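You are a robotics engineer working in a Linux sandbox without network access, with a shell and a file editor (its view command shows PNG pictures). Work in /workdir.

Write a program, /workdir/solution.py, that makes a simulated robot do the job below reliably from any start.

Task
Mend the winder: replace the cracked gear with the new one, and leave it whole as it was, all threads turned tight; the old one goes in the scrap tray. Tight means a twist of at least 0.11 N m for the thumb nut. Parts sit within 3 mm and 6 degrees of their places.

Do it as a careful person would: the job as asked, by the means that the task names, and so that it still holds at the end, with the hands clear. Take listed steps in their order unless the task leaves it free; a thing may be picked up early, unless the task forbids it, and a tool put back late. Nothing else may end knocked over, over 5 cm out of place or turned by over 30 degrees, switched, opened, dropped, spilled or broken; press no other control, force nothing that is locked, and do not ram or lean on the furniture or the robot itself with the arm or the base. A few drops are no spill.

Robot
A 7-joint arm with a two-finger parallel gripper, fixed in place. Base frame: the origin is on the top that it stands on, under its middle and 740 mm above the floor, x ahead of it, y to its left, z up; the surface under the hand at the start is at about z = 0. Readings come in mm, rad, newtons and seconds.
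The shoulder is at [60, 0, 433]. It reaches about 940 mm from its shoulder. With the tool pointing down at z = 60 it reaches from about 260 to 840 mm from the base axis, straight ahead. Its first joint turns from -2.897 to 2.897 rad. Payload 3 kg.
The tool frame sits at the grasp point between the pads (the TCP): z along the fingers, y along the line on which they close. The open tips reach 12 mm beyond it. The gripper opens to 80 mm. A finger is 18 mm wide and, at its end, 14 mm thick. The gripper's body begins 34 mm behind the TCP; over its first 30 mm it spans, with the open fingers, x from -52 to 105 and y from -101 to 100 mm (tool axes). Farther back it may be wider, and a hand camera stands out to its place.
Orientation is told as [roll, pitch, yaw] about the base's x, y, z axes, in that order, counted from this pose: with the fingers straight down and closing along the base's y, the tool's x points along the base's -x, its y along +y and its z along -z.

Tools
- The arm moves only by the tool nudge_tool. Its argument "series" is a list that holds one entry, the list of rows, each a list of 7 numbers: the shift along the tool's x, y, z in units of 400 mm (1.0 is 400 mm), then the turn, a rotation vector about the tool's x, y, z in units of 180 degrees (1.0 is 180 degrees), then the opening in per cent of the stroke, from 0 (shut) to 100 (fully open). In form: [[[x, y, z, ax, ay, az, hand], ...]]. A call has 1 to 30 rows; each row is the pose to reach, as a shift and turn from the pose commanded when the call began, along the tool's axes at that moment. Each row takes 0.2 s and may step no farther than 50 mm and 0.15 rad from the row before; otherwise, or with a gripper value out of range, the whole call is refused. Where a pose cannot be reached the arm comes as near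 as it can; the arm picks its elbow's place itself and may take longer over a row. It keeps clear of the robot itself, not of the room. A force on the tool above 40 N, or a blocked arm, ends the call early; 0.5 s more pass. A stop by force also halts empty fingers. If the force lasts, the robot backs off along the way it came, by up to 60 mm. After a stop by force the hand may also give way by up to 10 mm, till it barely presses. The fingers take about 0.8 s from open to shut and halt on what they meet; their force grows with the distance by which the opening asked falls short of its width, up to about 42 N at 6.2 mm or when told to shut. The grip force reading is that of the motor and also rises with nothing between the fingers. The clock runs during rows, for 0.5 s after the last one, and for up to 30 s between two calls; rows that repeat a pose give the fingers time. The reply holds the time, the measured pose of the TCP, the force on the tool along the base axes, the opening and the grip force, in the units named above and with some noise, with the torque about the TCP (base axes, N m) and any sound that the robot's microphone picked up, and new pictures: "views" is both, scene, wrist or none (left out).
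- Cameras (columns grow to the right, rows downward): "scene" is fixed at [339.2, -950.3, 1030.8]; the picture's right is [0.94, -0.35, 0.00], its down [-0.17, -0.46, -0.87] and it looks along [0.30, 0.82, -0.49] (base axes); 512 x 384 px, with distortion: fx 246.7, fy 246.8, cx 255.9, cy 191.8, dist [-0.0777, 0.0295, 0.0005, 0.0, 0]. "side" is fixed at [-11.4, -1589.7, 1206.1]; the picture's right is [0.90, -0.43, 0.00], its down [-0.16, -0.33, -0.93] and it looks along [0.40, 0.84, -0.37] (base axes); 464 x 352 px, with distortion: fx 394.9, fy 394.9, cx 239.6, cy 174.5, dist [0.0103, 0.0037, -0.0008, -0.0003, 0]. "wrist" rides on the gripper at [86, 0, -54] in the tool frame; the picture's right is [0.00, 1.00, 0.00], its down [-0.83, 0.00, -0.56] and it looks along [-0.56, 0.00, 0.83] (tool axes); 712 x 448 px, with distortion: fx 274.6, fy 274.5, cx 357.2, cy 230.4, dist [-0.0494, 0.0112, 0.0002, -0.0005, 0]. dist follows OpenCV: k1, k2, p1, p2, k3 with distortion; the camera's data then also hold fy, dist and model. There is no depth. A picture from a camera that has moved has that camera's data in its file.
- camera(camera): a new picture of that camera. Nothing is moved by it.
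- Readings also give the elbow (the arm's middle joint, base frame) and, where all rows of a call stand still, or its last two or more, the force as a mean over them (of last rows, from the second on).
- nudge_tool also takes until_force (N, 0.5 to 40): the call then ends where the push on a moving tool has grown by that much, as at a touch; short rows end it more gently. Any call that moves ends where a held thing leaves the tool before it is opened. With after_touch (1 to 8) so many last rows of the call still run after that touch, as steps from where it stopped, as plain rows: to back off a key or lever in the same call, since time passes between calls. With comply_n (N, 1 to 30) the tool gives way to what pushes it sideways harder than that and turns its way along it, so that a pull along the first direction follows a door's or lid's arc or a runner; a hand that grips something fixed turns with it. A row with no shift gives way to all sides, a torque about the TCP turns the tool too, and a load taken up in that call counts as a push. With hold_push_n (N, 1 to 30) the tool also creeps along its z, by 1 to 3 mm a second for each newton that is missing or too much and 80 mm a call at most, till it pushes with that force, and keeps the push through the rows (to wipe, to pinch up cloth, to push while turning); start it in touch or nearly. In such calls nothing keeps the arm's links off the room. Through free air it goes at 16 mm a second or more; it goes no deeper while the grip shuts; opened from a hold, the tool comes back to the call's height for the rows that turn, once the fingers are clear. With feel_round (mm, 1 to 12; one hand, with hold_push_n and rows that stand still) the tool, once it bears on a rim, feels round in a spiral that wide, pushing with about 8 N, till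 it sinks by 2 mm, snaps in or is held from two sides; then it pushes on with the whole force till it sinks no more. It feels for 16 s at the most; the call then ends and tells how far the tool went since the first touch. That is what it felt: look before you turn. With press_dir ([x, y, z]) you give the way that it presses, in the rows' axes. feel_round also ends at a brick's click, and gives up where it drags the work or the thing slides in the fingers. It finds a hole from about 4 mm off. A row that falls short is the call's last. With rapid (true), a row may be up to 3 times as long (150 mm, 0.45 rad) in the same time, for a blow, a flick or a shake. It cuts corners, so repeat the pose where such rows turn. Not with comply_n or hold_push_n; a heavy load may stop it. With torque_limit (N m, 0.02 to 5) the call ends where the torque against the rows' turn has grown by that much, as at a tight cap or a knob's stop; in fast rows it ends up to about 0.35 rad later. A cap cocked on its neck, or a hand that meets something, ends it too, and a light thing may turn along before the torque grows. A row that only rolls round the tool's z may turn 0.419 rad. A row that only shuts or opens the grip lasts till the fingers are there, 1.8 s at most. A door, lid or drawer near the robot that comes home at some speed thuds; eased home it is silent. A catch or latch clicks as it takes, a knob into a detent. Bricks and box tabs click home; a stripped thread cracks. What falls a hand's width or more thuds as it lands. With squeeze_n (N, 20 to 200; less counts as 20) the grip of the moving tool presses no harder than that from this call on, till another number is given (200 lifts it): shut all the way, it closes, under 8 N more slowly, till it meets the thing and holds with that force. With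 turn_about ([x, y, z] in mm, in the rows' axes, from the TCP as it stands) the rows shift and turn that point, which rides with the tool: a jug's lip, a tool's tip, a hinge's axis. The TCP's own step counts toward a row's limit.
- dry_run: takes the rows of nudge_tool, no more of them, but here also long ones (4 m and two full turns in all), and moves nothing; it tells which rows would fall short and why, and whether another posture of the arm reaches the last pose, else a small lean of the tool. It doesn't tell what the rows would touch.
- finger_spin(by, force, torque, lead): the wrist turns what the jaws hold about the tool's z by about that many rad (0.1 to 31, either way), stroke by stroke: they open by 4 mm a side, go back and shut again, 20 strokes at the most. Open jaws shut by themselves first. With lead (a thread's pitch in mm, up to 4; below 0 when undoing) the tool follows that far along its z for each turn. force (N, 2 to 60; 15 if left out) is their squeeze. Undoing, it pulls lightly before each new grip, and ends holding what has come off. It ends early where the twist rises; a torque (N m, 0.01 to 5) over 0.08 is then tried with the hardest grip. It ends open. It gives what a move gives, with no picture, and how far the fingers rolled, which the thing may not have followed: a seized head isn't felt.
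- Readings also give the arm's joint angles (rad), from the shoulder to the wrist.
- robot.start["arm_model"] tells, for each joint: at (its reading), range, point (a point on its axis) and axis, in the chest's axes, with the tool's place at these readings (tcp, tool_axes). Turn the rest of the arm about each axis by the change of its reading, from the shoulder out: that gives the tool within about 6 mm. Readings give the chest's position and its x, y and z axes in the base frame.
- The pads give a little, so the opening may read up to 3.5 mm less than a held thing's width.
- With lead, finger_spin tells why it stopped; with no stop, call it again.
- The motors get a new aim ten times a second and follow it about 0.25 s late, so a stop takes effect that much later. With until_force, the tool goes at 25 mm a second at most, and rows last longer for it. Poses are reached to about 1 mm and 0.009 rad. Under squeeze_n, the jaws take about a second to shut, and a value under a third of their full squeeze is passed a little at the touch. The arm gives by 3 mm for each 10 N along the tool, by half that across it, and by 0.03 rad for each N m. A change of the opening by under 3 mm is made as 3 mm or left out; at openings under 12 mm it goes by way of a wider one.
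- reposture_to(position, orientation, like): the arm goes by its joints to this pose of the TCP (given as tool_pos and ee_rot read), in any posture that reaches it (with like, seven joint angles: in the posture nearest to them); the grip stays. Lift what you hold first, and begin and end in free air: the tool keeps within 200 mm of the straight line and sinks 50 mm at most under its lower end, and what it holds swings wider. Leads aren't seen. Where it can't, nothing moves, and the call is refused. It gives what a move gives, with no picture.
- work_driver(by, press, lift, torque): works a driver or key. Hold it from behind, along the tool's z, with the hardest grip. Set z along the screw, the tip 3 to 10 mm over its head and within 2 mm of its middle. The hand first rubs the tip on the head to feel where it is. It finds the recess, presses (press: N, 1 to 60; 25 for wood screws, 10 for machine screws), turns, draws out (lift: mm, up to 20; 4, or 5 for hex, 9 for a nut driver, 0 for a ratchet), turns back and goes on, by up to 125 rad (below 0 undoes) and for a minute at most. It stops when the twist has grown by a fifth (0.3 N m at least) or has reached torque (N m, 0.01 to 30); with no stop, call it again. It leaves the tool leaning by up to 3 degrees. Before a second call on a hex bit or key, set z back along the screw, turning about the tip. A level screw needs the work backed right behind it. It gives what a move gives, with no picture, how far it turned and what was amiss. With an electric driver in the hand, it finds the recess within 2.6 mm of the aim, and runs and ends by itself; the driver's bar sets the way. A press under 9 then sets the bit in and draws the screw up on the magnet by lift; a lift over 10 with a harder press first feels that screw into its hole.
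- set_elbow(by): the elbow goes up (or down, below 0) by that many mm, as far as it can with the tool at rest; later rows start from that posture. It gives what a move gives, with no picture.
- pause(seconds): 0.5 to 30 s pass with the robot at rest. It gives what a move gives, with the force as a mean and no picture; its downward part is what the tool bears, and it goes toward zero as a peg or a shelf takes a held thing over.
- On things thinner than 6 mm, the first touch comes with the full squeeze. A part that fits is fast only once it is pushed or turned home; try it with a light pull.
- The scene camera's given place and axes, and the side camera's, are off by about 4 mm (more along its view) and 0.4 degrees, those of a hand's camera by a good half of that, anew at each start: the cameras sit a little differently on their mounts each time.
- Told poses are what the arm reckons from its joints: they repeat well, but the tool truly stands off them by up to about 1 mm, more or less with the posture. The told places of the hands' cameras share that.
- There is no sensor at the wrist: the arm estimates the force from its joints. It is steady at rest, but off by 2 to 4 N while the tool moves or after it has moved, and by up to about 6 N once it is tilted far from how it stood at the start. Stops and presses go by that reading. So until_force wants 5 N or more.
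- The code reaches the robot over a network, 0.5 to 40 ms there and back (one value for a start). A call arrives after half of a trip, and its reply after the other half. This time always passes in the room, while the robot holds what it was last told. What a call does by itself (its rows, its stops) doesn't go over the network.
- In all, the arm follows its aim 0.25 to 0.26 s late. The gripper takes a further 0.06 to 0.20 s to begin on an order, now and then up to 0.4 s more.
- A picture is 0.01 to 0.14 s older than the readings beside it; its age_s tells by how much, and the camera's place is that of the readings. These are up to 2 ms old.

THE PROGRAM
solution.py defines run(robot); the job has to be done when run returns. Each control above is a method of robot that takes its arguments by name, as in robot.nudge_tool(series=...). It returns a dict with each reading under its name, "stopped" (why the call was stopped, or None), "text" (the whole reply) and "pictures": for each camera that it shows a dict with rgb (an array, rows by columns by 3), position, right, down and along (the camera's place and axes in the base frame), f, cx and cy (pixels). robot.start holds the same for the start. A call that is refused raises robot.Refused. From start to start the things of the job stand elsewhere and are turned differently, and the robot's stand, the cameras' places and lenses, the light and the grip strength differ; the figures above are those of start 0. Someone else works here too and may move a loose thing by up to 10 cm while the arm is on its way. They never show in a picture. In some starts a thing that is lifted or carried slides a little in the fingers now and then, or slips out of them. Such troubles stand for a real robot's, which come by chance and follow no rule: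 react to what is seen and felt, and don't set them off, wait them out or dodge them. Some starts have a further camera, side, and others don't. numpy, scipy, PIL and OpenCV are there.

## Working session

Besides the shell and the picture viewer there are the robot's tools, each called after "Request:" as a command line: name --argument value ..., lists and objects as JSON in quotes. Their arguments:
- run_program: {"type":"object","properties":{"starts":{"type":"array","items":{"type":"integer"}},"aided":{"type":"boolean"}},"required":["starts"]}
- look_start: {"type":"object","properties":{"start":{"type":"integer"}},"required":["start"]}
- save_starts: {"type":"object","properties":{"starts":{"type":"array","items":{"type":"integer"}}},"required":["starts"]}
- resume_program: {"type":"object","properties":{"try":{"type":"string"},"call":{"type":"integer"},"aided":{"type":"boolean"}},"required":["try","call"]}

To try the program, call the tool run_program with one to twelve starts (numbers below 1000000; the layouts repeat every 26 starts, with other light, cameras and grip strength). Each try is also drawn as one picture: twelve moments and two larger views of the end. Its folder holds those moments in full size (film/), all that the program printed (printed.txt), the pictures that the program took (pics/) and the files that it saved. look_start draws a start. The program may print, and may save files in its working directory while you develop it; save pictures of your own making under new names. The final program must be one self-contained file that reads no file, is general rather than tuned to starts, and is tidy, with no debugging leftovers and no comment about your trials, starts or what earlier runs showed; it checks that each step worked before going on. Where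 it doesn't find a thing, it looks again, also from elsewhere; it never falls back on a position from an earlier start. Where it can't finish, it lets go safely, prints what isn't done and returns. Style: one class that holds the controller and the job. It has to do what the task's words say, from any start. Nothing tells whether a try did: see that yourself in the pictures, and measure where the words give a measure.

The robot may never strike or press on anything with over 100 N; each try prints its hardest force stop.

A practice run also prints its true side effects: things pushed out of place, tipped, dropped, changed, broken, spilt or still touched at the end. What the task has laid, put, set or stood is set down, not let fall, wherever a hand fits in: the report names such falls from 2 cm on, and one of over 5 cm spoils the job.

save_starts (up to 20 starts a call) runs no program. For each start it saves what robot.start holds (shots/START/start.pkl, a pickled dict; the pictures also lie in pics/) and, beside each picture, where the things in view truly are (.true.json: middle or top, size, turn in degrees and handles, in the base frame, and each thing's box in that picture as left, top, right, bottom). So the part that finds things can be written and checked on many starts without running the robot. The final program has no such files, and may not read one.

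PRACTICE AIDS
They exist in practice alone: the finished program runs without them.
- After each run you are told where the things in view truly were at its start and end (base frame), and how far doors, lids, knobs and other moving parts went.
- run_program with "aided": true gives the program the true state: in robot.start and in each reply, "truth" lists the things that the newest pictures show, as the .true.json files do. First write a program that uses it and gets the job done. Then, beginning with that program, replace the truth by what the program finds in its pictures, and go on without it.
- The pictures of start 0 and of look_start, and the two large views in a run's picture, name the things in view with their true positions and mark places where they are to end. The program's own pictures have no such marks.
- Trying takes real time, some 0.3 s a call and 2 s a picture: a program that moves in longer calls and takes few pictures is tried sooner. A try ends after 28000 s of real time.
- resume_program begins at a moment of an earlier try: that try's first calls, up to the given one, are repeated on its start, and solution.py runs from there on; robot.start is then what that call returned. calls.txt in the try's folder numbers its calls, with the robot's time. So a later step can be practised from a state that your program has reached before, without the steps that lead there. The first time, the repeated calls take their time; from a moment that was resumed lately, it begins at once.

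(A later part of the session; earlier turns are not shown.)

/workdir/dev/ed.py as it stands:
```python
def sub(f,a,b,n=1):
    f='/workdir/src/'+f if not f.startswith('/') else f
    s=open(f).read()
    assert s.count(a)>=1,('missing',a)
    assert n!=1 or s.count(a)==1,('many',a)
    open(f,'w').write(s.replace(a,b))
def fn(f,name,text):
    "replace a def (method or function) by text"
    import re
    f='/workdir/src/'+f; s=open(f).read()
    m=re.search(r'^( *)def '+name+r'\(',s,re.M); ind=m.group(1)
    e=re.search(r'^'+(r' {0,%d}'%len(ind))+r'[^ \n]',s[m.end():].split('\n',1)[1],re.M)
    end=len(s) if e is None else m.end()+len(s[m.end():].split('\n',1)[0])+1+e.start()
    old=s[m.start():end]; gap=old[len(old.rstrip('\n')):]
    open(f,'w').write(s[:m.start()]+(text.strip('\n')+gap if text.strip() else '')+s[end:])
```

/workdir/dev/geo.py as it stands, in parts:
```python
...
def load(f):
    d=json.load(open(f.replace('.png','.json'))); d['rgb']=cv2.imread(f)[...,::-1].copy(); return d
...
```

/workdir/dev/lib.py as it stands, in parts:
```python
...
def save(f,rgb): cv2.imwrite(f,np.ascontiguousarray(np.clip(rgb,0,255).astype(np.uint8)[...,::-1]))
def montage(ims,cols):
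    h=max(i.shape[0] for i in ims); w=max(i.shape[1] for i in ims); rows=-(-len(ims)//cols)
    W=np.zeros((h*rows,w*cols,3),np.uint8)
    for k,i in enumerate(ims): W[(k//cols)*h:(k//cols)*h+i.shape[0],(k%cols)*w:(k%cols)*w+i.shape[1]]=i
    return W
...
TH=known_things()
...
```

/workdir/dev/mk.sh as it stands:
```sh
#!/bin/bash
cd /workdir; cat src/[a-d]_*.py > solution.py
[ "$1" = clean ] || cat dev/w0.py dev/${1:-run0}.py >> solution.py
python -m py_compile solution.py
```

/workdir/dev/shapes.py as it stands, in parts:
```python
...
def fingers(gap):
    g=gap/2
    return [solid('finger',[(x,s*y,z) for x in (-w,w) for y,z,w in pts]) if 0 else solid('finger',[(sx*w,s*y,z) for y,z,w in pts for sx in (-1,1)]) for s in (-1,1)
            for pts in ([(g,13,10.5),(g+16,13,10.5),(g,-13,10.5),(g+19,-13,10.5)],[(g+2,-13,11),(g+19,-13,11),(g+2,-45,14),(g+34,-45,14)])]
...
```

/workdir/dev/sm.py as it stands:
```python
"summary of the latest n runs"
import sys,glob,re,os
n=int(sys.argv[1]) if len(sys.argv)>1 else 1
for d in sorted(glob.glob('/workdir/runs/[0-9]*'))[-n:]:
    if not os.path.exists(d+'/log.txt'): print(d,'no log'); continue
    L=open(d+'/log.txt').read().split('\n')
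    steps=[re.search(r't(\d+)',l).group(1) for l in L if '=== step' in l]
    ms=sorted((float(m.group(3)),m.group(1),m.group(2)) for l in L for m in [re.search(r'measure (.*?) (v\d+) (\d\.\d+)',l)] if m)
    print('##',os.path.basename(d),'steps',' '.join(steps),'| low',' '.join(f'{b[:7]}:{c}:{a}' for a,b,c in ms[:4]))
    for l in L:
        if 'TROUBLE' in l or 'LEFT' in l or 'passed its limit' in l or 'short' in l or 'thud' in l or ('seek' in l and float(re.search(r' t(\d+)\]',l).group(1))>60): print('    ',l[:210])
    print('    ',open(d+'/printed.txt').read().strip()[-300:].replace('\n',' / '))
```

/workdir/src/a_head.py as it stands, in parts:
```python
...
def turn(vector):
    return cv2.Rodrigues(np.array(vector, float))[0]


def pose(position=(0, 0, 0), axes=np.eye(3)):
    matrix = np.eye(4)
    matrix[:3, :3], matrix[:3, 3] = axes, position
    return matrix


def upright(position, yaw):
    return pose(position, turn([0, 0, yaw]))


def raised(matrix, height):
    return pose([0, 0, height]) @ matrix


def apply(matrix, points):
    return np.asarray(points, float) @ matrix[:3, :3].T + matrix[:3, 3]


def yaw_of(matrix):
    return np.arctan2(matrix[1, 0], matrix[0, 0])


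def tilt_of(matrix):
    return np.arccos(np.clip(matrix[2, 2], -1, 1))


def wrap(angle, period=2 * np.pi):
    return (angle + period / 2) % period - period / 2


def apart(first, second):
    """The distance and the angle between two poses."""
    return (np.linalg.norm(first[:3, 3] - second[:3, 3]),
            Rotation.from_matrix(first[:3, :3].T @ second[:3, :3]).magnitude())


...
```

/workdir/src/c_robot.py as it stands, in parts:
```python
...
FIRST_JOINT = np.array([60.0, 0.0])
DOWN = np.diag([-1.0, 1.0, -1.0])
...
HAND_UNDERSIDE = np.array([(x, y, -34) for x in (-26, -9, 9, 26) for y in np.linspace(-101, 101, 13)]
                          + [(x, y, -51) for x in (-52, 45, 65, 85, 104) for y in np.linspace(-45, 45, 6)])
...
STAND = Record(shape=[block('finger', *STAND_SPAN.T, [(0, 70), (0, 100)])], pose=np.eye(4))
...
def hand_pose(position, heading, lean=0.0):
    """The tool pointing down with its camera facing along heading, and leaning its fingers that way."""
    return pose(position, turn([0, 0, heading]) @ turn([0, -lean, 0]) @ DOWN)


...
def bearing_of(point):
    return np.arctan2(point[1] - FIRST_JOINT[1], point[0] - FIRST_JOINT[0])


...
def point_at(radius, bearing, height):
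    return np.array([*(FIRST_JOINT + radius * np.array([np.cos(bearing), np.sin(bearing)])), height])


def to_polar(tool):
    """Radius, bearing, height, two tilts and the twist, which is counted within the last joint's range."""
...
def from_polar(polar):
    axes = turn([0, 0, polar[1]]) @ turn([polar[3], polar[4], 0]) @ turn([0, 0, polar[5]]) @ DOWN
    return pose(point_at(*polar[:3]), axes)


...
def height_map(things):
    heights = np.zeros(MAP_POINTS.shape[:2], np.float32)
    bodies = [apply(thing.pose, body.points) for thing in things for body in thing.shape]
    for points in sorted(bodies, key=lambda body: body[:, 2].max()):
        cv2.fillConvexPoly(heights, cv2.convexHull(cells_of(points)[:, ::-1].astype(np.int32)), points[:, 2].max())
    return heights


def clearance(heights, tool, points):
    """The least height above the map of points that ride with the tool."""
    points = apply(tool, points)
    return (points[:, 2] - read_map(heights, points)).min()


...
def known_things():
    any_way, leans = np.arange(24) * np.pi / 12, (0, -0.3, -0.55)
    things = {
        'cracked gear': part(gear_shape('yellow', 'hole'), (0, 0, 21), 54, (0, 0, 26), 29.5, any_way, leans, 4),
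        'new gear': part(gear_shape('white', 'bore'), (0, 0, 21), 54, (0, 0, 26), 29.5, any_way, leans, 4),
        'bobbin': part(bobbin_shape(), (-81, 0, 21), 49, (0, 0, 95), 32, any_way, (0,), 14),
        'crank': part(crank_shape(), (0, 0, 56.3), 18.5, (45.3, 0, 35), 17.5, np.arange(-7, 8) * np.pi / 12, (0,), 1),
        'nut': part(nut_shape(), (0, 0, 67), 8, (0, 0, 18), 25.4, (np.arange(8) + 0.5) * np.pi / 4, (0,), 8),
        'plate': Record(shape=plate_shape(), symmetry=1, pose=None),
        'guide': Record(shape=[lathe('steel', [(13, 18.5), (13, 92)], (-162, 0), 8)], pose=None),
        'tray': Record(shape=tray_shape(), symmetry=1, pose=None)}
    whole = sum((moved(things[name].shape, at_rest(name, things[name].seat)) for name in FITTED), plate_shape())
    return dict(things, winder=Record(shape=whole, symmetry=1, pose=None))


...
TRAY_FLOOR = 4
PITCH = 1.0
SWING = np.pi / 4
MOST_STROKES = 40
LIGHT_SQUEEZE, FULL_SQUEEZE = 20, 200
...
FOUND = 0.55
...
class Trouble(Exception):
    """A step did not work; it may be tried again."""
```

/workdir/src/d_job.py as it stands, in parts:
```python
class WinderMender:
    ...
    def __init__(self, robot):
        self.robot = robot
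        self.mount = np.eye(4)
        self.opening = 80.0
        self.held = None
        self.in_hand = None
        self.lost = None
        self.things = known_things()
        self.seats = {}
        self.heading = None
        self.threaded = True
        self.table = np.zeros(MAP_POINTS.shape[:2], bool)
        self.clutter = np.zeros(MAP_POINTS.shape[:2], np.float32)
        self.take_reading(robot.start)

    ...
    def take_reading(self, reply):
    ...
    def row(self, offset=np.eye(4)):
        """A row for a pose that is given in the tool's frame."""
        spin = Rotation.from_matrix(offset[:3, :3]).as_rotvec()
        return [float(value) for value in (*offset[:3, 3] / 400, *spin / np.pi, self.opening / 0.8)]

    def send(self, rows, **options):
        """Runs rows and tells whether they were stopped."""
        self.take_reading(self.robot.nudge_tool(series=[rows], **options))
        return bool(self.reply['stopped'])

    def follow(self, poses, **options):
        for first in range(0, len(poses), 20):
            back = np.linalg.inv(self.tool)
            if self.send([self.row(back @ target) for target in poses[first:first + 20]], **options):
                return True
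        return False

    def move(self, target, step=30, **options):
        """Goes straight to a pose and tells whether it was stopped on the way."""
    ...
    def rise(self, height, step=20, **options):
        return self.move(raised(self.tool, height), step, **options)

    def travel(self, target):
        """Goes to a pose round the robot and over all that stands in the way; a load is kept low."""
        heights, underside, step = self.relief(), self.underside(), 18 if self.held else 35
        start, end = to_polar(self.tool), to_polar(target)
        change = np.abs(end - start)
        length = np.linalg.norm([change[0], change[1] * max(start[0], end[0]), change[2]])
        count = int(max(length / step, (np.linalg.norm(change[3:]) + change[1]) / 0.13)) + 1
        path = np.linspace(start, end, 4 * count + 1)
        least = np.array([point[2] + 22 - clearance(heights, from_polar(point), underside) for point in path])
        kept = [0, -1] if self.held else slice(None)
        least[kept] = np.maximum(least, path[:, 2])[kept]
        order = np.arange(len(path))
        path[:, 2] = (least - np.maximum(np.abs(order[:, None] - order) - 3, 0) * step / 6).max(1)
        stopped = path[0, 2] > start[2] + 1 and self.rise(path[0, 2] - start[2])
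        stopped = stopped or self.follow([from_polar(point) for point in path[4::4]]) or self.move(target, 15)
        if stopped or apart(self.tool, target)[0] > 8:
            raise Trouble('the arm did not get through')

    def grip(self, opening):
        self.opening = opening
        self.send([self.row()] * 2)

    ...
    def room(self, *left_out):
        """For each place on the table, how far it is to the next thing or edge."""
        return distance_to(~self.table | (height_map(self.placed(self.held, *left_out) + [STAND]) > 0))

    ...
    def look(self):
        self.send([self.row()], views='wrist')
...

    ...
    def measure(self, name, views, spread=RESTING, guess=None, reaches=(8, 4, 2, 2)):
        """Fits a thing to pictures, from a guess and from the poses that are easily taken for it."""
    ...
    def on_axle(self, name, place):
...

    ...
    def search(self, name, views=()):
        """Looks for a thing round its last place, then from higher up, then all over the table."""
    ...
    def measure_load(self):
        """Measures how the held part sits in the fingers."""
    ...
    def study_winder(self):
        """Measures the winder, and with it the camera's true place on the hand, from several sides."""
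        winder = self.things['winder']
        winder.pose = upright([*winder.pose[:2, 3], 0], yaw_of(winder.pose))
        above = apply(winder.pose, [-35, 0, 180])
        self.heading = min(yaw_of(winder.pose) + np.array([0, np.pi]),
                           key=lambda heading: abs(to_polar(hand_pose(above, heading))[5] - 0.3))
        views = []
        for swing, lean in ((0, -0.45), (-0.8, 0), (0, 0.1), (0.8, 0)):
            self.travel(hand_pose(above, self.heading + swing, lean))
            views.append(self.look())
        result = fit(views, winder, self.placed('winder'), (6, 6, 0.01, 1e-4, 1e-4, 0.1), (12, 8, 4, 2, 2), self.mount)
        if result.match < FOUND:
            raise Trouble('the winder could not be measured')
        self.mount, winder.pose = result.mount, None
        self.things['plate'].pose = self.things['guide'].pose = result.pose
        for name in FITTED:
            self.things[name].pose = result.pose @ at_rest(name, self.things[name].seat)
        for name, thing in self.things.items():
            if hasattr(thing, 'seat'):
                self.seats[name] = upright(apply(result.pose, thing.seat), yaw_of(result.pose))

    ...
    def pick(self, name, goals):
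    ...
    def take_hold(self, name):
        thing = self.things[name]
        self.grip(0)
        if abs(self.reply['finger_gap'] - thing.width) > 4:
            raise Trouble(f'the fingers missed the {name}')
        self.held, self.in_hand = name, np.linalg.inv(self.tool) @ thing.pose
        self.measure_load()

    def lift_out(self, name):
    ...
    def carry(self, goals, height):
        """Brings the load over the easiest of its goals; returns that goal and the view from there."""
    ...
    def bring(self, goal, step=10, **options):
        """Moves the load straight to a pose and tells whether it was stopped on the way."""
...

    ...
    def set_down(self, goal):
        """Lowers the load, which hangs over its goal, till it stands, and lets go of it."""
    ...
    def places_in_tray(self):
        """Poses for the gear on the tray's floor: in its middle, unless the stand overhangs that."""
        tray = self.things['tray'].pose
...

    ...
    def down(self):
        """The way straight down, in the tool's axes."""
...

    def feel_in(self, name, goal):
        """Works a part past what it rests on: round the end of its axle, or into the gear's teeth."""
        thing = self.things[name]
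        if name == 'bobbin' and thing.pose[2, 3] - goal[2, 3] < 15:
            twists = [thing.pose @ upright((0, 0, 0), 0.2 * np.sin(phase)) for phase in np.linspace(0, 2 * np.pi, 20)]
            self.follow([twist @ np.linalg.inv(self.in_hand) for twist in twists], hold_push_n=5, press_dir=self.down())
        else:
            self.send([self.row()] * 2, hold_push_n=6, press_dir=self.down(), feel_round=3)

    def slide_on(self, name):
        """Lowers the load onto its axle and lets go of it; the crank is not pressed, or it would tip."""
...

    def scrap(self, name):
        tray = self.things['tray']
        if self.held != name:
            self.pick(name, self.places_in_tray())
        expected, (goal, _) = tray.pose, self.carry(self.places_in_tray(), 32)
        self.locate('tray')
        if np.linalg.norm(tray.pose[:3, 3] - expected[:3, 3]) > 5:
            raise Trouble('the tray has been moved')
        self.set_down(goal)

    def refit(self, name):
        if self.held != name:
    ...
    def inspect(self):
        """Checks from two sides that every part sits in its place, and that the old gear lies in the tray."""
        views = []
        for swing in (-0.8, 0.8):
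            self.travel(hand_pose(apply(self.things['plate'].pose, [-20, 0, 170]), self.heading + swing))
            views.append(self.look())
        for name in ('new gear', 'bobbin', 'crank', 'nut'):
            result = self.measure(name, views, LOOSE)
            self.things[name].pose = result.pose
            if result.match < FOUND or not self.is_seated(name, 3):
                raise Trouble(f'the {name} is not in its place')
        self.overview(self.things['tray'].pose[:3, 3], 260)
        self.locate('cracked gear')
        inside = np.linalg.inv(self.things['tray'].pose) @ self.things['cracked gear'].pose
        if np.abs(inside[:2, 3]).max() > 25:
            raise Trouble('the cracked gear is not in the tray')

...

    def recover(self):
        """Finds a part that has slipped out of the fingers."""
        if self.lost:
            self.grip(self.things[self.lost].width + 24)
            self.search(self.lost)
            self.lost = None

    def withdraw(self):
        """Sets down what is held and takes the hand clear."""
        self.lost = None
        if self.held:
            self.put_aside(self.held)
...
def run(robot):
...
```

View /tmp/a.png

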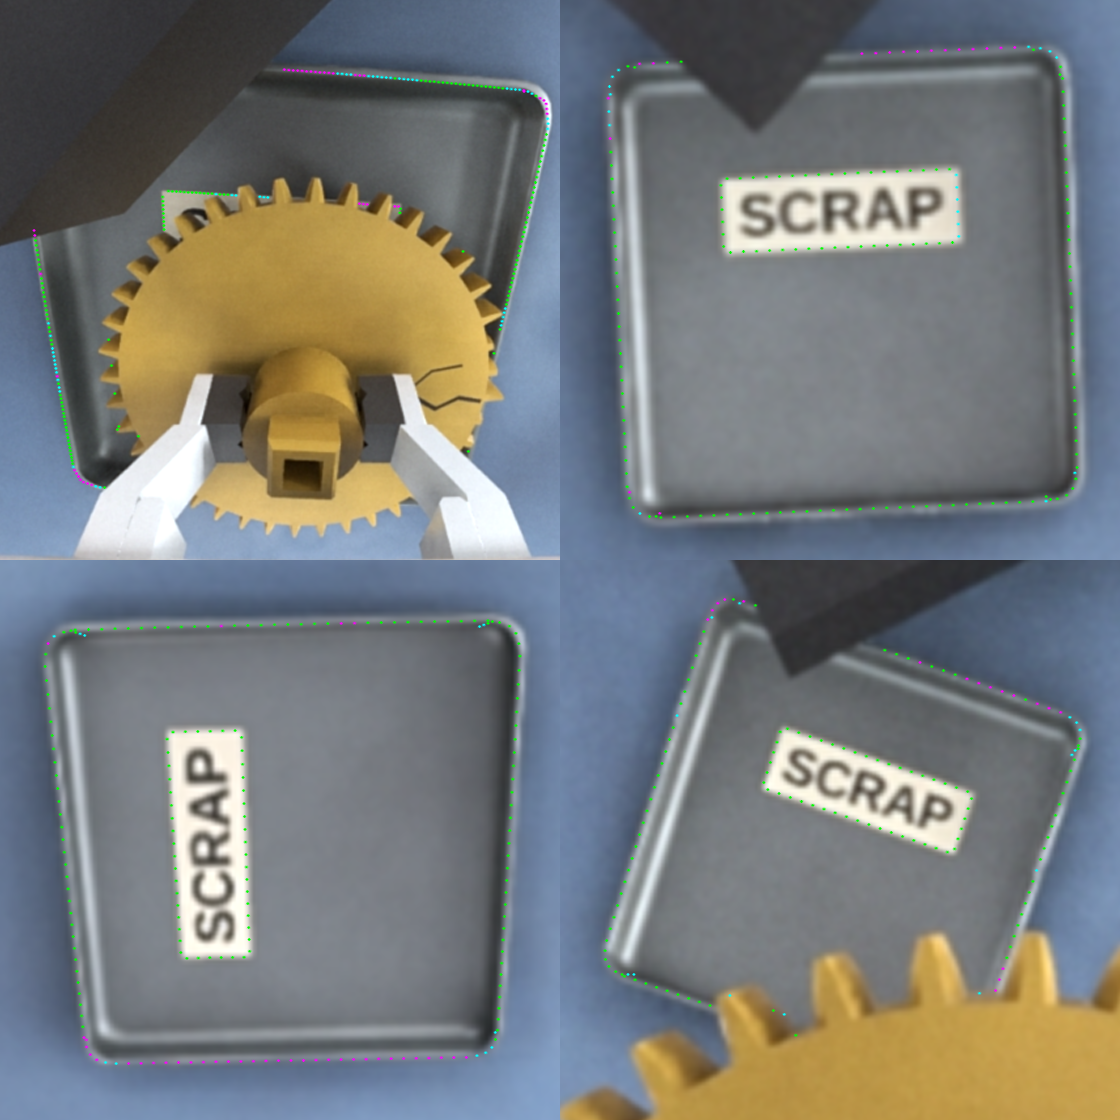

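```bash
cd /workdir && grep -n "bobbin" runs/028_start3/log.txt | cut -c1-200; sed -n '/=== step 6/,/=== step 7/p' runs/028_start3/log.txt | grep -v "measure" | cut -c1-260
```

```text
31:[145 t224]   grasp bobbin [409.18   0.49 116.    -0.    -0.     0.03]
32:[149 t228]   measure bobbin v149 0.91 (420.3,193.1,21.4 y45.1 t0.1) moved [-0.42 -0.1   0.39] true [420.0, 194.0, 77.0] y54.0 t0
33:[152 t232]   measure bobbin v152 0.89 (420.5,193.2,20.8 y45.1 t0.0) moved [ 0.17  0.17 -0.57] true [420.0, 194.0, 77.0] y54.0 t0
34:[154 t234]   measure bobbin v154 0.90 (420.4,193.3,21.0 y45.1 t0.7) moved [-0.06  0.08  0.18] true [420.0, 193.0, 77.0] y54.0 t1
35:[160 t244]   measure bobbin v160 0.97 (388.6,-11.7,31.5 y22.5 t0.4) moved [1.16 0.23 0.13] true [388.0, -11.0, 88.0] y31.0 t0
37:[162 t249]   let go bobbin (389.0,-12.0,-0.1 y22.5 t0.3) [0.9, 0.4, -0.2] [0.02, -0.15, 0.04] [-0.016, 0.394, -0.082, 2.841, -0.271, -0.091, 0.045]
38:[165 t252]   measure bobbin v165 0.96 (388.6,-12.8,-0.1 y22.5 t0.0) moved [ 0.56 -0.76 -0.05] true [388.0, -12.0, 56.0] y31.0 t0
67:[230 t368]   grasp bobbin [328.89  -0.04  94.95  -0.     0.     0.17]
68:[234 t373]   measure bobbin v234 0.96 (388.4,-12.3,-0.2 y22.5 t0.1) moved [-0.18  0.48 -0.13] true [388.0, -12.0, 56.0] y31.0 t0
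69:[237 t377]   measure bobbin v237 0.96 (388.4,-12.3,-0.3 y22.5 t0.2) moved [-0.02  0.01 -0.15] true [388.0, -12.0, 56.0] y31.0 t0
70:[239 t379]   measure bobbin v239 0.97 (388.4,-12.4,-0.3 y22.5 t0.3) moved [ 0.01 -0.13 -0.  ] true [388.0, -12.0, 56.0] y31.0 t0
71:[245 t386]   measure bobbin v245 0.93 (419.7,192.8,77.5 y45.1 t0.2) moved [-0.03 -0.11 -0.36] true [419.0, 193.0, 134.0] y54.0 t0
73:[249 t395]   measure bobbin v249 0.90 (420.4,193.2,32.0 y45.1 t0.6) moved [-0.72 -0.14  0.36] true [420.0, 193.0, 88.0] y54.0 t1
75:[252 t401]   measure bobbin v252 0.90 (420.8,193.6,31.6 y45.3 t0.6) moved [ 0.71  0.96 -0.21] true [420.0, 193.0, 88.0] y54.0 t1
77:[255 t408]   measure bobbin v255 0.92 (420.9,193.6,31.5 y45.2 t0.5) moved [ 0.19 -0.17  0.06] true [421.0, 193.0, 88.0] y54.0 t1
79:[258 t414]   measure bobbin v258 0.91 (420.7,193.6,31.4 y45.3 t0.7) moved [-0.27  0.1   0.08] true [421.0, 193.0, 88.0] y54.0 t1
80:[260 t424] TROUBLE the bobbin does not go onto its axle
81:[265 t427]   measure bobbin v265 0.93 (420.9,192.8,77.5 y45.4 t0.2) moved [-0.52 -0.24 -0.19] true [420.0, 193.0, 134.0] y55.0 t0
83:[269 t437]   measure bobbin v269 0.91 (420.8,193.0,21.0 y44.8 t0.1) moved [-0.04  0.23  0.2 ] true [420.0, 193.0, 77.0] y54.0 t0
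84:[269 t437]   let go bobbin (420.8,193.0,21.0 y44.8 t0.1) [-1.1, 1.0, 0.4] [-0.14, -0.14, -0.02] [1.564, 0.649, -0.834, 2.519, 1.262, 0.478, -0.902]
85:[272 t441]   measure bobbin v272 0.93 (420.7,192.9,20.7 y44.8 t0.0) moved [-0.14 -0.13 -0.33] true [420.0, 193.0, 77.0] y54.0 t0
140:[414 t686]   measure bobbin v411 0.98 (420.4,193.2,20.9 y44.8 t0.0) moved [-0.28  0.34  0.22] true [420.0, 194.0, 77.0] y52.0 t0
[228 t367] === step 6 done
   cpu 1.4 mount [0.35 0.32 0.26]
[230 t368]   grasp bobbin [328.89  -0.04  94.95  -0.     0.     0.17]
   [248] nudge_tool {'until_force': 7} STOP tool_pos: [421.4, 193.9, 128.0] | force: [0.0, -0.7, 0.2] | ft_torque: [0.14, 0.0, 0.11] | finger_gap: 31.7 | stopped in row 11: the force on the tool changed by as much as was asked; the commanded po
   [251] nudge_tool {'until_force': 7} STOP tool_pos: [420.7, 193.3, 127.6] | force: [-0.6, 0.4, -0.4] | ft_torque: [-0.04, -0.05, 0.04] | finger_gap: 31.7 | stopped in row 3: the force on the tool changed by as much as was asked; the commanded
   [254] nudge_tool {'until_force': 7} STOP tool_pos: [421.0, 193.5, 127.6] | force: [-1.8, 0.0, 1.6] | ft_torque: [0.02, -0.08, -0.03] | finger_gap: 31.7 | stopped in row 3: the force on the tool changed by as much as was asked; the commanded 
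   [257] nudge_tool {'until_force': 7} STOP tool_pos: [420.9, 193.4, 127.4] | force: [-3.9, -1.0, 7.3] | ft_torque: [0.09, 0.18, 0.11] | finger_gap: 31.7 | stopped in row 3: the force on the tool changed by as much as was asked; the commanded p
[260 t424] TROUBLE the bobbin does not go onto its axle
   [268] nudge_tool {'until_force': 7} STOP tool_pos: [420.8, 194.0, 117.0] | force: [-1.3, 1.0, 0.3] | ft_torque: [-0.11, -0.11, 0.01] | finger_gap: 31.7 | stopped in row 16: the force on the tool changed by as much as was asked; the commanded
[269 t437]   let go bobbin (420.8,193.0,21.0 y44.8 t0.1) [-1.1, 1.0, 0.4] [-0.14, -0.14, -0.02] [1.564, 0.649, -0.834, 2.519, 1.262, 0.478, -0.902]
[272 t441] === step 7 done
```

```bash
cd /workdir && python - <<'E'
import sys; sys.path.insert(0,'dev')
from ed import *
fn('c_robot.py','effort','''
def cramp(tool):
    """By how much the wrist would be nearer to the shoulder than the folded elbow allows."""
    flange = apply(tool, [0, 0, -207])
    across = np.cross(tool[:3, 2], np.cross([0, 0, 1], point_at(1, bearing_of(flange), 0) - point_at(0, 0, 0)))
    wrist = flange - 88 * across / np.linalg.norm(across)
    return max(220 - np.linalg.norm(wrist - [*FIRST_JOINT, 433]), 0)


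def eased(tool):
    """A pose for looking, moved away from the robot till the arm has room."""
    return from_polar(to_polar(tool) + [1.3 * cramp(tool), 0, 0, 0, 0, 0])


def effort(heights, tool):
    """A cost for a pose of the hand: awkward for the arm, or too near to something."""
    twist = to_polar(tool)[5]
    return (abs(twist - 0.2) + 8 * max(abs(twist - np.pi / 4) - 2.3, 0) + 2 * tilt_of(tool[:3, :3] @ DOWN)
            + 0.04 * cramp(raised(tool, 45)) + 0.5 * max(3 - clearance(heights, tool, HAND_UNDERSIDE), 0))
''')
sub('c_robot.py',"np.arange(-7, 8) * np.pi / 12, (0,), 1)","np.arange(-7, 8) * np.pi / 12, leans, 1)")
sub('d_job.py',"""        stopped = stopped or self.follow([from_polar(point) for point in path[4::4]]) or self.move(target, 15)
        if stopped or apart(self.tool, target)[0] > 8:
            raise Trouble('the arm did not get through')
""","""        for leg in np.array_split(path[4::4], min(int(change[1] / 0.8) + 1, count)):
            stopped = stopped or self.follow([from_polar(point) for point in leg])
            self.raise_elbow()
        if stopped or self.move(target, 15) or apart(self.tool, target)[0] > 8:
            self.stuck = True
            raise Trouble('the arm did not get through')

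    def raise_elbow(self):
        \"\"\"The elbow drifts aside as the arm swings round; this brings it back over the arm.\"\"\"
        aside = turn([0, 0, -bearing_of(self.tool[:3, 3])])[1] @ (self.reply['elbow'] - point_at(0, 0, 0))
        if abs(aside) > 55 and not cramp(self.tool):
            self.take_reading(self.robot.set_elbow(by=100))
""")
sub('d_job.py',"        self.lost = None\n        self.things","        self.lost = None\n        self.stuck = False\n        self.things")
sub('d_job.py',"self.travel(hand_pose(above, self.heading + swing, lean))","self.travel(eased(hand_pose(above, self.heading + swing, lean)))")
sub('d_job.py',"self.travel(hand_pose(apply(self.things['plate'].pose, [-20, 0, 170]), self.heading + swing))","self.travel(eased(hand_pose(apply(self.things['plate'].pose, [-20, 0, 170]), self.heading + swing)))")
fn('d_job.py','scrap','''
    def scrap(self, name):
        if self.held != name:
            self.pick(name, self.places_in_tray())
        goal, view = self.carry(self.places_in_tray(), 32)
        tray = self.measure('tray', [view])
        if tray.match < 0.6 * FOUND or apart(tray.pose, self.things['tray'].pose)[0] > 6:
            self.search('tray')
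            raise Trouble('the tray was not in its place')
        self.set_down(goal)
''')
fn('d_job.py','recover','''
    def recover(self):
        """Frees a cramped arm, and finds a part that has slipped out of the fingers."""
        if self.stuck:
            self.stuck, bearing = False, bearing_of(self.tool[:3, 3])
            self.travel(hand_pose(point_at(450, bearing, 250), bearing))
        if self.lost:
            self.grip(self.things[self.lost].width + 24)
            self.search(self.lost)
            self.lost = None
''')
fn('d_job.py','feel_in','''
    def feel_in(self, name, goal):
        """Works a part past what it rests on: round the end of its axle, or on to a gap in the gear's teeth."""
        thing = self.things[name]
        if name == 'bobbin' and thing.pose[2, 3] - goal[2, 3] < 15:
            self.rise(5)
            self.bring(upright([*goal[:2, 3], thing.pose[2, 3]], yaw_of(thing.pose) + 2 * np.pi / PINION_TEETH / 3))
        else:
            self.send([self.row()] * 2, hold_push_n=6, press_dir=self.down(), feel_round=3)
''')
sub('d_job.py',"""        self.held, self.in_hand = name, np.linalg.inv(self.tool) @ thing.pose
        self.measure_load()
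""","""        if name == 'bobbin' and self.on_axle(name, thing.pose):
            self.reckon_pinion()
        self.held, self.in_hand = name, np.linalg.inv(self.tool) @ thing.pose
        self.measure_load()

    def reckon_pinion(self):
        \"\"\"The bobbin's teeth are hidden; how it is turned on its axle follows from the gear that drives it.\"\"\"
        bobbin, yaw = self.things['bobbin'], yaw_of(self.seats['bobbin'])
        name = next(name for name in ('cracked gear', 'new gear') if self.on_axle(name, self.things[name].pose))
        turned = wrap(yaw_of(self.measure(name, [self.look()]).pose) - yaw, 2 * np.pi / GEAR_TEETH)
        bobbin.pose = upright(bobbin.pose[:3, 3], yaw - turned * GEAR_TEETH / PINION_TEETH)
""")
sub('c_robot.py',"any_way, (0,), 14)","any_way, (0,), 1)")
sub('c_robot.py',"PITCH = 1.0\n","PITCH = 1.0\nGEAR_TEETH, PINION_TEETH = 40, 14\n")
E
python - <<'E'
exec(open('/workdir/dev/lib.py').read())
for r,z,l in ((293,180,0),(260,180,0),(230,180,0),(218,146,0),(218,146,-.3),(261,85,0),(300,380,-.55),(400,380,0)):
    print(r,z,l,cramp(hand_pose(point_at(r,.4,z),.4,l)))
E
dev/mk.sh
```

```text
293 180 0 9.902403631074378
260 180 0 41.955061852351434
230 180 0 70.73513474363764
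218 146 0 67.3566247752625
218 146 -0.3 14.903799077057158
261 85 0 0
300 380 -0.55 0
400 380 0 0
```

Request:
run_program --starts '[8,11,7,20]' --aided true

```text
start 8: the program ran to its end; ended at 705 s after 462 calls; force stops 1, the hardest at 40 N; side effects: none; picture: runs/032_start8/film.png
truly, at the start (base frame, mm): new gear middle [170.0, -174.0, 22.0], turned 160.0 degrees; bobbin middle [358.0, 160.0, 77.0], turned -135.0 degrees; crank middle [285.0, 87.0, 78.0], turned -135.0 degrees; thumb nut middle [300.0, 103.0, 76.0], turned -135.0 degrees; cracked gear middle [300.0, 103.0, 43.0], turned -135.0 degrees; scrap tray top [580.0, 495.0, 4.0], turned -135.0 degrees
truly, at the end (base frame, mm): new gear middle [301.0, 102.0, 43.0], turned 134.0 degrees; bobbin middle [358.0, 160.0, 77.0], turned -134.0 degrees; crank middle [286.0, 87.0, 78.0], turned -136.0 degrees; thumb nut middle [300.0, 103.0, 76.0], turned -49.0 degrees; cracked gear middle [580.0, 494.0, 26.0], turned -112.0 degrees; scrap tray top [580.0, 495.0, 4.0], turned -135.0 degrees; scrap tray middle [580.0, 495.0, 11.0], turned -135.0 degrees; leaflet middle [647.0, 115.0, 133.0], turned -128.0 degrees
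Trouble: the arm did not get through.
The nut holds a twist of 0.36 N m.
LEFT []

start 11: the program ran to its end; ended at 636 s after 409 calls; force stops 0; side effects: none; picture: runs/032_start11/film.png
truly, at the start (base frame, mm): new gear middle [236.0, -133.0, 22.0], turned -56.0 degrees; bobbin middle [358.0, 160.0, 77.0], turned -135.0 degrees; crank middle [285.0, 87.0, 78.0], turned -135.0 degrees; thumb nut middle [300.0, 103.0, 76.0], turned -135.0 degrees; cracked gear middle [300.0, 103.0, 43.0], turned -135.0 degrees; scrap tray top [580.0, 495.0, 4.0], turned -135.0 degrees; leaflet middle [659.0, 73.0, 133.0], turned -123.0 degrees
truly, at the end (base frame, mm): new gear middle [300.0, 102.0, 43.0], turned -45.0 degrees; bobbin middle [358.0, 160.0, 77.0], turned -136.0 degrees; crank middle [286.0, 86.0, 78.0], turned -135.0 degrees; cracked gear middle [581.0, 498.0, 26.0], turned -112.0 degrees; scrap tray top [580.0, 495.0, 4.0], turned -135.0 degrees; scrap tray middle [580.0, 495.0, 11.0], turned -135.0 degrees; leaflet middle [659.0, 73.0, 133.0], turned -123.0 degrees
The nut holds a twist of 0.32 N m.
LEFT []

start 7: the program ran to its end; ended at 667 s after 431 calls; force stops 0; side effects: none; picture: runs/032_start7/film.png
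truly, at the start (base frame, mm): new gear middle [828.0, -373.0, 22.0], turned 154.0 degrees; bobbin middle [534.0, -260.0, 77.0], turned 0.0 degrees; crank middle [637.0, -260.0, 78.0], turned 0.0 degrees; thumb nut middle [615.0, -260.0, 76.0], turned 0.0 degrees; cracked gear middle [615.0, -260.0, 43.0], turned 0.0 degrees; scrap tray top [140.0, -340.0, 4.0], turned 0.0 degrees; leaflet middle [424.0, -38.0, 133.0], turned -5.0 degrees
truly, at the end (base frame, mm): new gear middle [615.0, -260.0, 43.0], turned -177.0 degrees; bobbin middle [534.0, -260.0, 77.0], turned -6.0 degrees; crank middle [637.0, -258.0, 78.0], turned 3.0 degrees; cracked gear middle [138.0, -336.0, 26.0], turned -45.0 degrees; scrap tray top [140.0, -340.0, 4.0], turned 0.0 degrees; scrap tray middle [140.0, -340.0, 11.0], turned 0.0 degrees
The nut holds a twist of 0.39 N m.
LEFT []

start 20: the program ran to its end; ended at 569 s after 413 calls; force stops 0; side effects: none; picture: runs/032_start20/film.png
truly, at the start (base frame, mm): new gear middle [221.0, 752.0, 22.0], turned -36.0 degrees; bobbin middle [210.0, 384.0, 77.0], turned 90.0 degrees; crank middle [210.0, 486.0, 78.0], turned 90.0 degrees; thumb nut middle [210.0, 465.0, 76.0], turned 90.0 degrees; cracked gear middle [210.0, 465.0, 43.0], turned 90.0 degrees; scrap tray top [290.0, -10.0, 4.0], turned 90.0 degrees; leaflet middle [-30.0, 455.0, 133.0], turned 75.0 degrees
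truly, at the end (base frame, mm): new gear middle [218.0, 634.0, 32.0], turned -20.0 degrees; bobbin middle [340.0, 284.0, 56.0], turned 66.0 degrees; crank middle [348.0, 404.0, 23.0], turned 68.0 degrees; thumb nut middle [357.0, 499.0, 9.0], turned 90.0 degrees; cracked gear middle [290.0, -10.0, 26.0], turned 23.0 degrees; scrap tray top [290.0, -10.0, 4.0], turned 90.0 degrees; leaflet middle [-30.0, 455.0, 133.0], turned 75.0 degrees; weaving cone middle [-140.0, 760.0, 75.0], turned 90.0 degrees; weaving cone middle [-100.0, 860.0, 75.0], turned 90.0 degrees
Trouble: the new gear slipped out of the fingers.
Trouble: the fingers did not get round the new gear.
Trouble: the fingers did not get round the new gear.
Trouble: the fingers did not get round the new gear.
Trouble: the fingers did not get round the new gear.
LEFT ['fit the new gear', 'fit the bobbin', 'fit the crank', 'screw the nut on', 'check the winder']
```

```bash
cd /workdir; python dev/sm.py 4
```

```text
## 032_start11 steps 39 55 207 242 274 308 349 382 410 615 634 | low crank:v155:0.71 crank:v257:0.72 crank:v262:0.73 crank:v260:0.76
     [409 t636] LEFT []
     The nut holds a twist of 0.32 N m. / LEFT []
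## 032_start20 steps 29 44 184 212 245 280 | low new gea:v246:0.32 new gea:v235:0.33 new gea:v314:0.33 new gea:v257:0.34
     [225 t324] TROUBLE the new gear slipped out of the fingers
     [230 t330]   seek new gear v230 0.60 (217.7,615.8,-0.2 y0.3 t0.0) true [216.0, 617.0, 33.0] y-20.0 t11
     [235 t335]   seek new gear v235 0.15 (222.5,623.1,-0.8 y-1.4 t0.1) true [216.0, 617.0, 33.0] y-20.0 t11
     [239 t339]   seek new gear v239 0.64 (213.1,615.4,0.1 y5.1 t0.1) true [216.0, 617.0, 33.0] y-20.0 t11
     [246 t349]   seek new gear v246 0.15 (221.6,625.0,-0.8 y7.1 t0.1) true [216.0, 619.0, 33.0] y-20.0 t11
     [250 t354]   seek new gear v250 0.60 (218.2,616.0,-0.1 y0.4 t0.0) true [216.0, 619.0, 33.0] y-20.0 t11
     [257 t363]   seek new gear v257 0.23 (220.0,623.1,-0.3 y10.2 t0.1) true [216.0, 621.0, 33.0] y-20.0 t10
     [261 t368]   seek new gear v261 0.60 (217.5,617.6,-0.1 y0.9 t0.0) true [216.0, 621.0, 33.0] y-20.0 t10
     [269 t378]   seek new gear v269 0.26 (219.6,622.6,0.7 y1.9 t0.1) true [216.0, 622.0, 33.0] y-20.0 t10
     [273 t383]   seek new gear v273 0.62 (217.0,619.3,0.1 y0.1 t0.0) true [216.0, 622.0, 33.0] y-20.0 t10
     [276 t390] TROUBLE the fingers did not get round the new gear
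     [281 t394]   seek new gear v281 0.23 (221.5,626.0,-0.3 y10.5 t0.1) true [217.0, 623.0, 33.0] y-20.0 t10
     [285 t399]   seek new gear v285 0.63 (214.2,621.3,0.1 y5.8 t0.0) true [217.0, 623.0, 33.0] y-20.0 t10
     [292 t408]   seek new gear v292 0.20 (220.7,627.0,-0.9 y0.5 t0.1) true [217.0, 624.0, 33.0] y-20.0 t10
     [296 t413]   seek new gear v296 0.65 (214.5,622.0,0.1 y5.9 t0.0) true [217.0, 624.0, 33.0] y-20.0 t10
     [303 t422]   seek new gear v303 0.22 (220.8,627.8,-0.8 y1.0 t0.1) true [217.0, 625.0, 32.0] y-20.0 t10
     [307 t427]   seek new gear v307 0.61 (218.7,621.3,0.0 y1.2 t0.0) true [217.0, 625.0, 32.0] y-20.0 t10
     [314 t437]   seek new gear v314 0.25 (219.5,628.6,-0.1 y9.4 t0.1) true [216.0, 626.0, 32.0] y-20.0 t10
     [318 t441]   seek new gear v318 0.64 (213.7,624.7,0.2 y-2.8 t0.0) true [216.0, 626.0, 32.0] y-20.0 t10
     [321 t449] TROUBLE the fingers did not get round the new gear
     [326 t452]   seek new gear v326 0.27 (222.1,629.5,-1.0 y2.4 t0.1) true [216.0, 627.0, 32.0] y-19.0 t10
     [330 t457]   seek new gear v330 0.65 (214.1,625.3,0.1 y6.3 t0.0) true [216.0, 627.0, 32.0] y-19.0 t10
     [337 t466]   seek new gear v337 0.37 (219.1,627.5,0.4 y1.0 t0.2) true [217.0, 629.0, 32.0] y-20.0 t10
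     [341 t471]   seek new gear v341 0.66 (214.5,627.0,0.3 y-2.7 t0.0) true [217.0, 629.0, 32.0] y-20.0 t10
     [348 t480]   seek new gear v348 0.22 (222.0,631.9,-0.5 y0.9 t0.1) true [217.0, 629.0, 32.0] y-20.0 t10
     [352 t485]   seek new gear v352 0.67 (214.6,627.8,0.3 y6.0 t0.0) true [217.0, 629.0, 32.0] y-20.0 t10
     [359 t495]   seek new gear v359 0.30 (218.6,630.2,0.2 y0.5 t0.1) true [217.0, 630.0, 32.0] y-20.0 t9
     [363 t500]   seek new gear v363 0.65 (214.4,628.4,0.3 y5.9 t0.0) true [217.0, 630.0, 32.0] y-20.0 t9
     [366 t507] TROUBLE the fingers did not get round the new gear
     [371 t510]   seek new gear v371 0.31 (218.4,630.6,0.7 y0.7 t0.2) true [217.0, 631.0, 32.0] y-20.0 t9
     [375 t515]   seek new gear v375 0.66 (214.3,629.1,0.2 y6.0 t0.0) true [217.0, 631.0, 32.0] y-20.0 t9
     [382 t524]   seek new gear v382 0.33 (218.0,631.6,0.9 y0.2 t0.1) true [217.0, 632.0, 32.0] y-20.0 t9
     [386 t529]   seek new gear v386 0.65 (214.5,630.6,0.3 y-2.9 t0.0) true [217.0, 632.0, 32.0] y-20.0 t9
     [393 t539]   seek new gear v393 0.19 (222.3,635.7,0.2 y-1.0 t0.1) true [218.0, 632.0, 32.0] y-20.0 t9
     [397 t544]   seek new gear v397 0.66 (218.3,630.5,0.4 y-0.2 t0.0) true [218.0, 632.0, 32.0] y-20.0 t9
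     [404 t553]   seek new gear v404 0.32 (219.4,632.5,0.6 y0.4 t0.2) true [218.0, 633.0, 32.0] y-20.0 t9
     [408 t558]   seek new gear v408 0.66 (215.7,631.6,0.4 y-2.7 t0.0) true [218.0, 633.0, 32.0] y-20.0 t9
     [411 t565] TROUBLE the fingers did not get round the new gear
     [413 t569] LEFT ['fit the new gear', 'fit the bobbin', 'fit the crank', 'screw the nut on', 'check the winder']
      fingers did not get round the new gear. / Trouble: the fingers did not get round the new gear. / Trouble: the fingers did not get round the new gear. / Trouble: the fingers did not get round the new gear. / LEFT ['fit the new gear', 'fit the bobbin', 'fit the crank', 'screw the nut on', 'check the winder']
## 032_start7 steps 28 45 189 219 249 285 352 385 414 647 665 | low cracked:v153:0.48 crank:v263:0.65 crank:v142:0.71 crank:v278:0.71
     [431 t667] LEFT []
     The nut holds a twist of 0.39 N m. / LEFT []
## 032_start8 steps 34 50 202 234 268 302 354 391 419 686 703 | low crank:v266:0.78 cracked:v460:0.8 tray:v194:0.8 crank:v151:0.82
        [203] nudge_tool {} STOP tool_pos: [538.3, -50.4, 255.0] | force: [1.0, -0.9, -0.5] | stopped in row 8: the force on the tool passed its limit at 40 N (the readings are from after the stop); the commanded po
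     [205 t311] TROUBLE the arm did not get through
     [462 t705] LEFT []
     Trouble: the arm did not get through. / The nut holds a twist of 0.36 N m. / LEFT []
```

```bash
cd /workdir && cat > dev/maps.py <<'E'
exec(open('/workdir/dev/lib.py').read())
def mapim(run,k=1):
    d=pickle.load(open(f'/workdir/runs/{run}/state{k}.pkl','rb')); s=d['state']
    th=[Record(shape=TH[n].shape,pose=p) for n,p in d['poses'].items() if p is not None]
    h=height_map(th+[STAND])
    im=np.zeros((*h.shape,3)); im[s['table']]=(60,80,130)
    c=s['clutter']; im[c>0]=np.stack([c[c>0]*.7+55,c[c>0]*.3,c[c>0]*0],1); im[h>0]=(0,200,0)
    st=int(run.split('start')[1])%26
    for f in sorted(os.listdir(f'/workdir/shots/{st}')) if os.path.isdir(f'/workdir/shots/{st}') else []: pass
    im=np.ascontiguousarray(im[::-1,::-1][20:400,30:520]).astype(np.uint8)
    cv2.putText(im,run,(5,15),0,.5,(255,255,255),1)
    return im
if __name__=='__main__':
    save('/tmp/a.png',montage([mapim(r) for r in sys.argv[1:]],2))
E
python dev/maps.py 032_start8 032_start11 032_start7 032_start20; sed -n '/=== step 5/,/=== step 6/p' runs/032_start8/log.txt | cut -c1-200 | head; ls shots/8 shots/8/pics; cat shots/8/pics/*scene*.true.json | head -c 1500
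```

```text
[199 t302] === step 5 done
   cpu 1.2 mount [ 0.06 -0.47 -1.53]
[201 t303]   grasp new gear [204.29  -1.01  29.26  -0.11   0.54   0.2 ]
   [203] nudge_tool {} STOP tool_pos: [538.3, -50.4, 255.0] | force: [1.0, -0.9, -0.5] | stopped in row 8: the force on the tool passed its limit at 40 N (the readings are from after the stop); the co
[205 t311]   travel [236.72  -0.99  83.    -0.09   0.54   0.17] q [ 0.62  0.27 -0.72  2.25  0.15  0.95 -0.26]
[205 t311] TROUBLE the arm did not get through
[207 t313]   travel [450.   -0.1 250.   -0.    0.    0. ] q [ 0.67  0.06 -0.77  2.57  0.09  0.53 -0.07]
[209 t314]   grasp new gear [204.29  -1.01  29.26  -0.11   0.54   0.2 ]
[213 t320]   travel [236.72  -0.99  83.    -0.09   0.54   0.17] q [-0.36  0.46 -0.43  2.76  0.38  0.55 -0.37]
[214 t321]   measure new gear v214 0.92 (169.8,-173.6,0.0 y-1.6 t0.1) moved [ 1.82 -0.2   0.05] true [170.0, -174.0, 22.0] y160.0 t0
shots/8:
pics
start.pkl

shots/8/pics:
000_scene.json
000_scene.png
000_scene.true.json
000_side.json
000_side.png
000_side.true.json
000_wrist.json
000_wrist.png
000_wrist.true.json
{"time_s": 0.0, "things": [{"name": "new gear", "centre": [170.0, -174.0, 22.0], "size": [125.0, 125.0, 44.0], "yaw": 160.0, "tilt": 0, "foot_top_z": [0.0, 44.0], "handles": [[170.0, -174.0, 23.0]], "box": [197, 241, 217, 252]}, {"name": "bobbin", "centre": [358.0, 160.0, 77.0], "size": [92.0, 92.0, 112.0], "yaw": -135.0, "tilt": 0, "foot_top_z": [21.0, 133.0], "box": [180, 251, 197, 272]}, {"name": "crank", "centre": [285.0, 87.0, 78.0], "size": [70.0, 30.0, 46.0], "yaw": -135.0, "tilt": 4, "foot_top_z": [52.0, 103.0], "box": [193, 248, 203, 260]}, {"name": "thumb nut", "centre": [300.0, 103.0, 76.0], "size": [28.0, 28.0, 18.0], "yaw": -135.0, "tilt": 0, "foot_top_z": [67.0, 85.0]},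 {"name": "cracked gear", "centre": [300.0, 103.0, 43.0], "size": [125.0, 125.0, 44.0], "yaw": -135.0, "tilt": 0, "foot_top_z": [21.0, 65.0], "handles": [[300.0, 103.0, 44.0]], "box": [191, 258, 207, 269]}, {"name": "scrap tray", "top": [580.0, 495.0, 4.0], "size": [160.0, 160.0], "yaw": -135.0}]}
```

View /tmp/a.png

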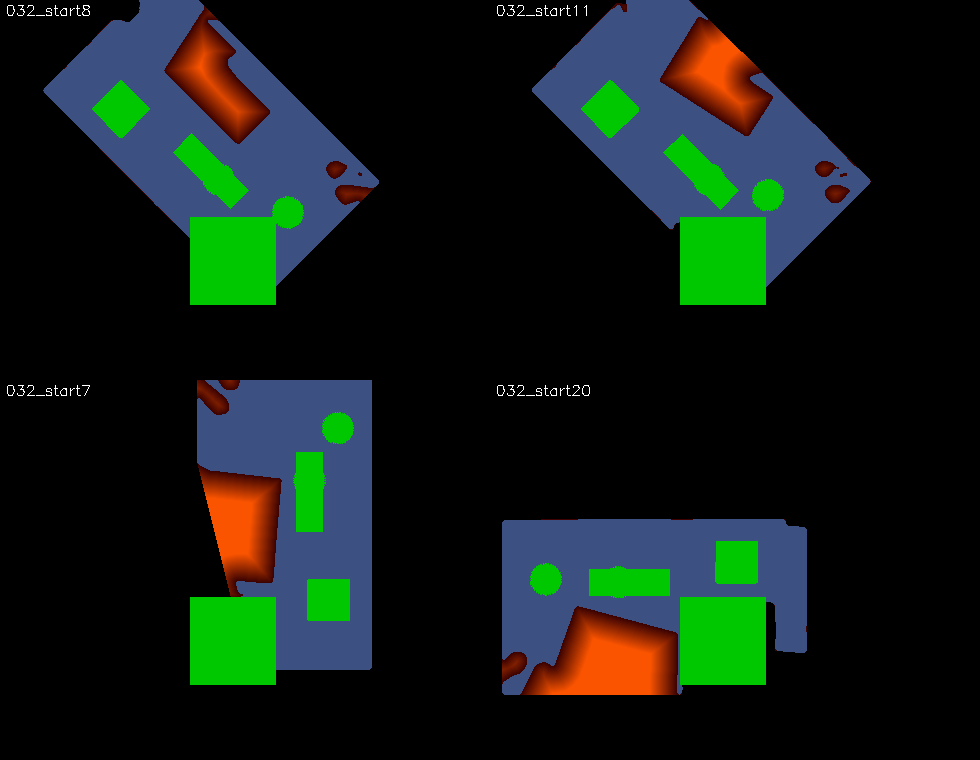

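```bash
cd /workdir && python - <<'E'
import json,glob,numpy as np
seen={}
for s in list(range(26))+list(range(104,124)):
    T={}
    for f in glob.glob(f'shots/{s}/pics/*.true.json'):
        for t in json.load(open(f))['things']: T[t['name']]=t
    if 'leaflet' in T and s%26 not in seen:
        L=T['leaflet']; a=np.radians(L['yaw']); R=np.array([[np.cos(a),np.sin(a)],[-np.sin(a),np.cos(a)]])
        out=[]
        for n in ('new gear','scrap tray','cracked gear','bobbin'):
            if n in T:
                p=R@(np.array(T[n].get('centre',T[n].get('top'))[:2])-L['centre'][:2]); d=np.maximum(np.abs(p)-np.array(L['size'][:2])/2,0)
                out.append(f'{n[:5]} {np.linalg.norm(d):.0f}')
        seen[s%26]=1; print(s%26,L['size'],L.get('foot_top_z'),L.get('tilt'),out,[ (t['size']) for n,t in T.items() if 'cone' in n][:1])
E
```

```text
0 [420.0, 193.0, 265.0] [0.0, 265.0] 0 ['new g 157', 'scrap 294', 'crack 109', 'bobbi 125'] []
1 [420.0, 193.0, 265.0] [0.0, 265.0] 0 ['new g 328', 'scrap 233', 'crack 139', 'bobbi 140'] []
3 [420.0, 193.0, 265.0] [0.0, 265.0] 0 ['new g 207', 'scrap 329', 'crack 137', 'bobbi 143'] []
5 [420.0, 193.0, 265.0] [0.0, 265.0] 0 ['new g 317', 'scrap 200', 'crack 108', 'bobbi 108'] []
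7 [420.0, 193.0, 265.0] [0.0, 265.0] 0 ['new g 300', 'scrap 234', 'crack 108', 'bobbi 115'] []
11 [420.0, 193.0, 265.0] [0.0, 265.0] 0 ['new g 242', 'scrap 224', 'crack 221', 'bobbi 203'] []
12 [420.0, 193.0, 265.0] [0.0, 265.0] 0 ['new g 373', 'scrap 223', 'crack 160', 'bobbi 155'] []
14 [420.0, 193.0, 265.0] [0.0, 265.0] 0 ['new g 240', 'scrap 245', 'crack 107', 'bobbi 109'] [[79.0, 79.0, 150.0]]
15 [420.0, 193.0, 265.0] [0.0, 265.0] 0 ['new g 324', 'scrap 215', 'crack 171', 'bobbi 161'] []
16 [420.0, 193.0, 265.0] [0.0, 265.0] 0 ['new g 230', 'scrap 322', 'crack 167', 'bobbi 166'] []
17 [420.0, 193.0, 265.0] [0.0, 265.0] 0 ['new g 347', 'scrap 248', 'crack 191', 'bobbi 168'] []
19 [420.0, 193.0, 265.0] [0.0, 265.0] 0 ['new g 145', 'scrap 289', 'crack 152', 'bobbi 149'] [[79.0, 79.0, 150.0]]
20 [420.0, 193.0, 265.0] [0.0, 265.0] 0 ['new g 158', 'scrap 368', 'crack 133', 'bobbi 154'] []
21 [420.0, 193.0, 265.0] [0.0, 265.0] 0 ['new g 274', 'scrap 244', 'crack 160', 'bobbi 147'] []
24 [420.0, 193.0, 265.0] [0.0, 265.0] 0 ['new g 295', 'scrap 289', 'crack 165', 'bobbi 161'] []
25 [420.0, 193.0, 265.0] [0.0, 265.0] 0 ['new g 332', 'scrap 314', 'crack 189', 'bobbi 184'] []
6 [420.0, 193.0, 265.0] [0.0, 265.0] 0 ['new g 287', 'scrap 271', 'crack 150', 'bobbi 153'] []
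8 [420.0, 193.0, 265.0] [0.0, 265.0] 0 ['new g 333', 'scrap 227', 'crack 153', 'bobbi 147'] []
9 [420.0, 193.0, 265.0] [0.0, 265.0] 0 ['new g 308', 'scrap 318', 'crack 170', 'bobbi 149'] []
10 [420.0, 193.0, 265.0] [0.0, 265.0] 0 ['new g 250', 'scrap 342', 'crack 155', 'bobbi 153'] []
13 [420.0, 193.0, 265.0] [0.0, 265.0] 0 ['new g 248', 'scrap 340', 'crack 130', 'bobbi 142'] []
18 [420.0, 193.0, 265.0] [0.0, 265.0] 0 ['new g 385', 'scrap 303', 'crack 215', 'bobbi 215'] []
```

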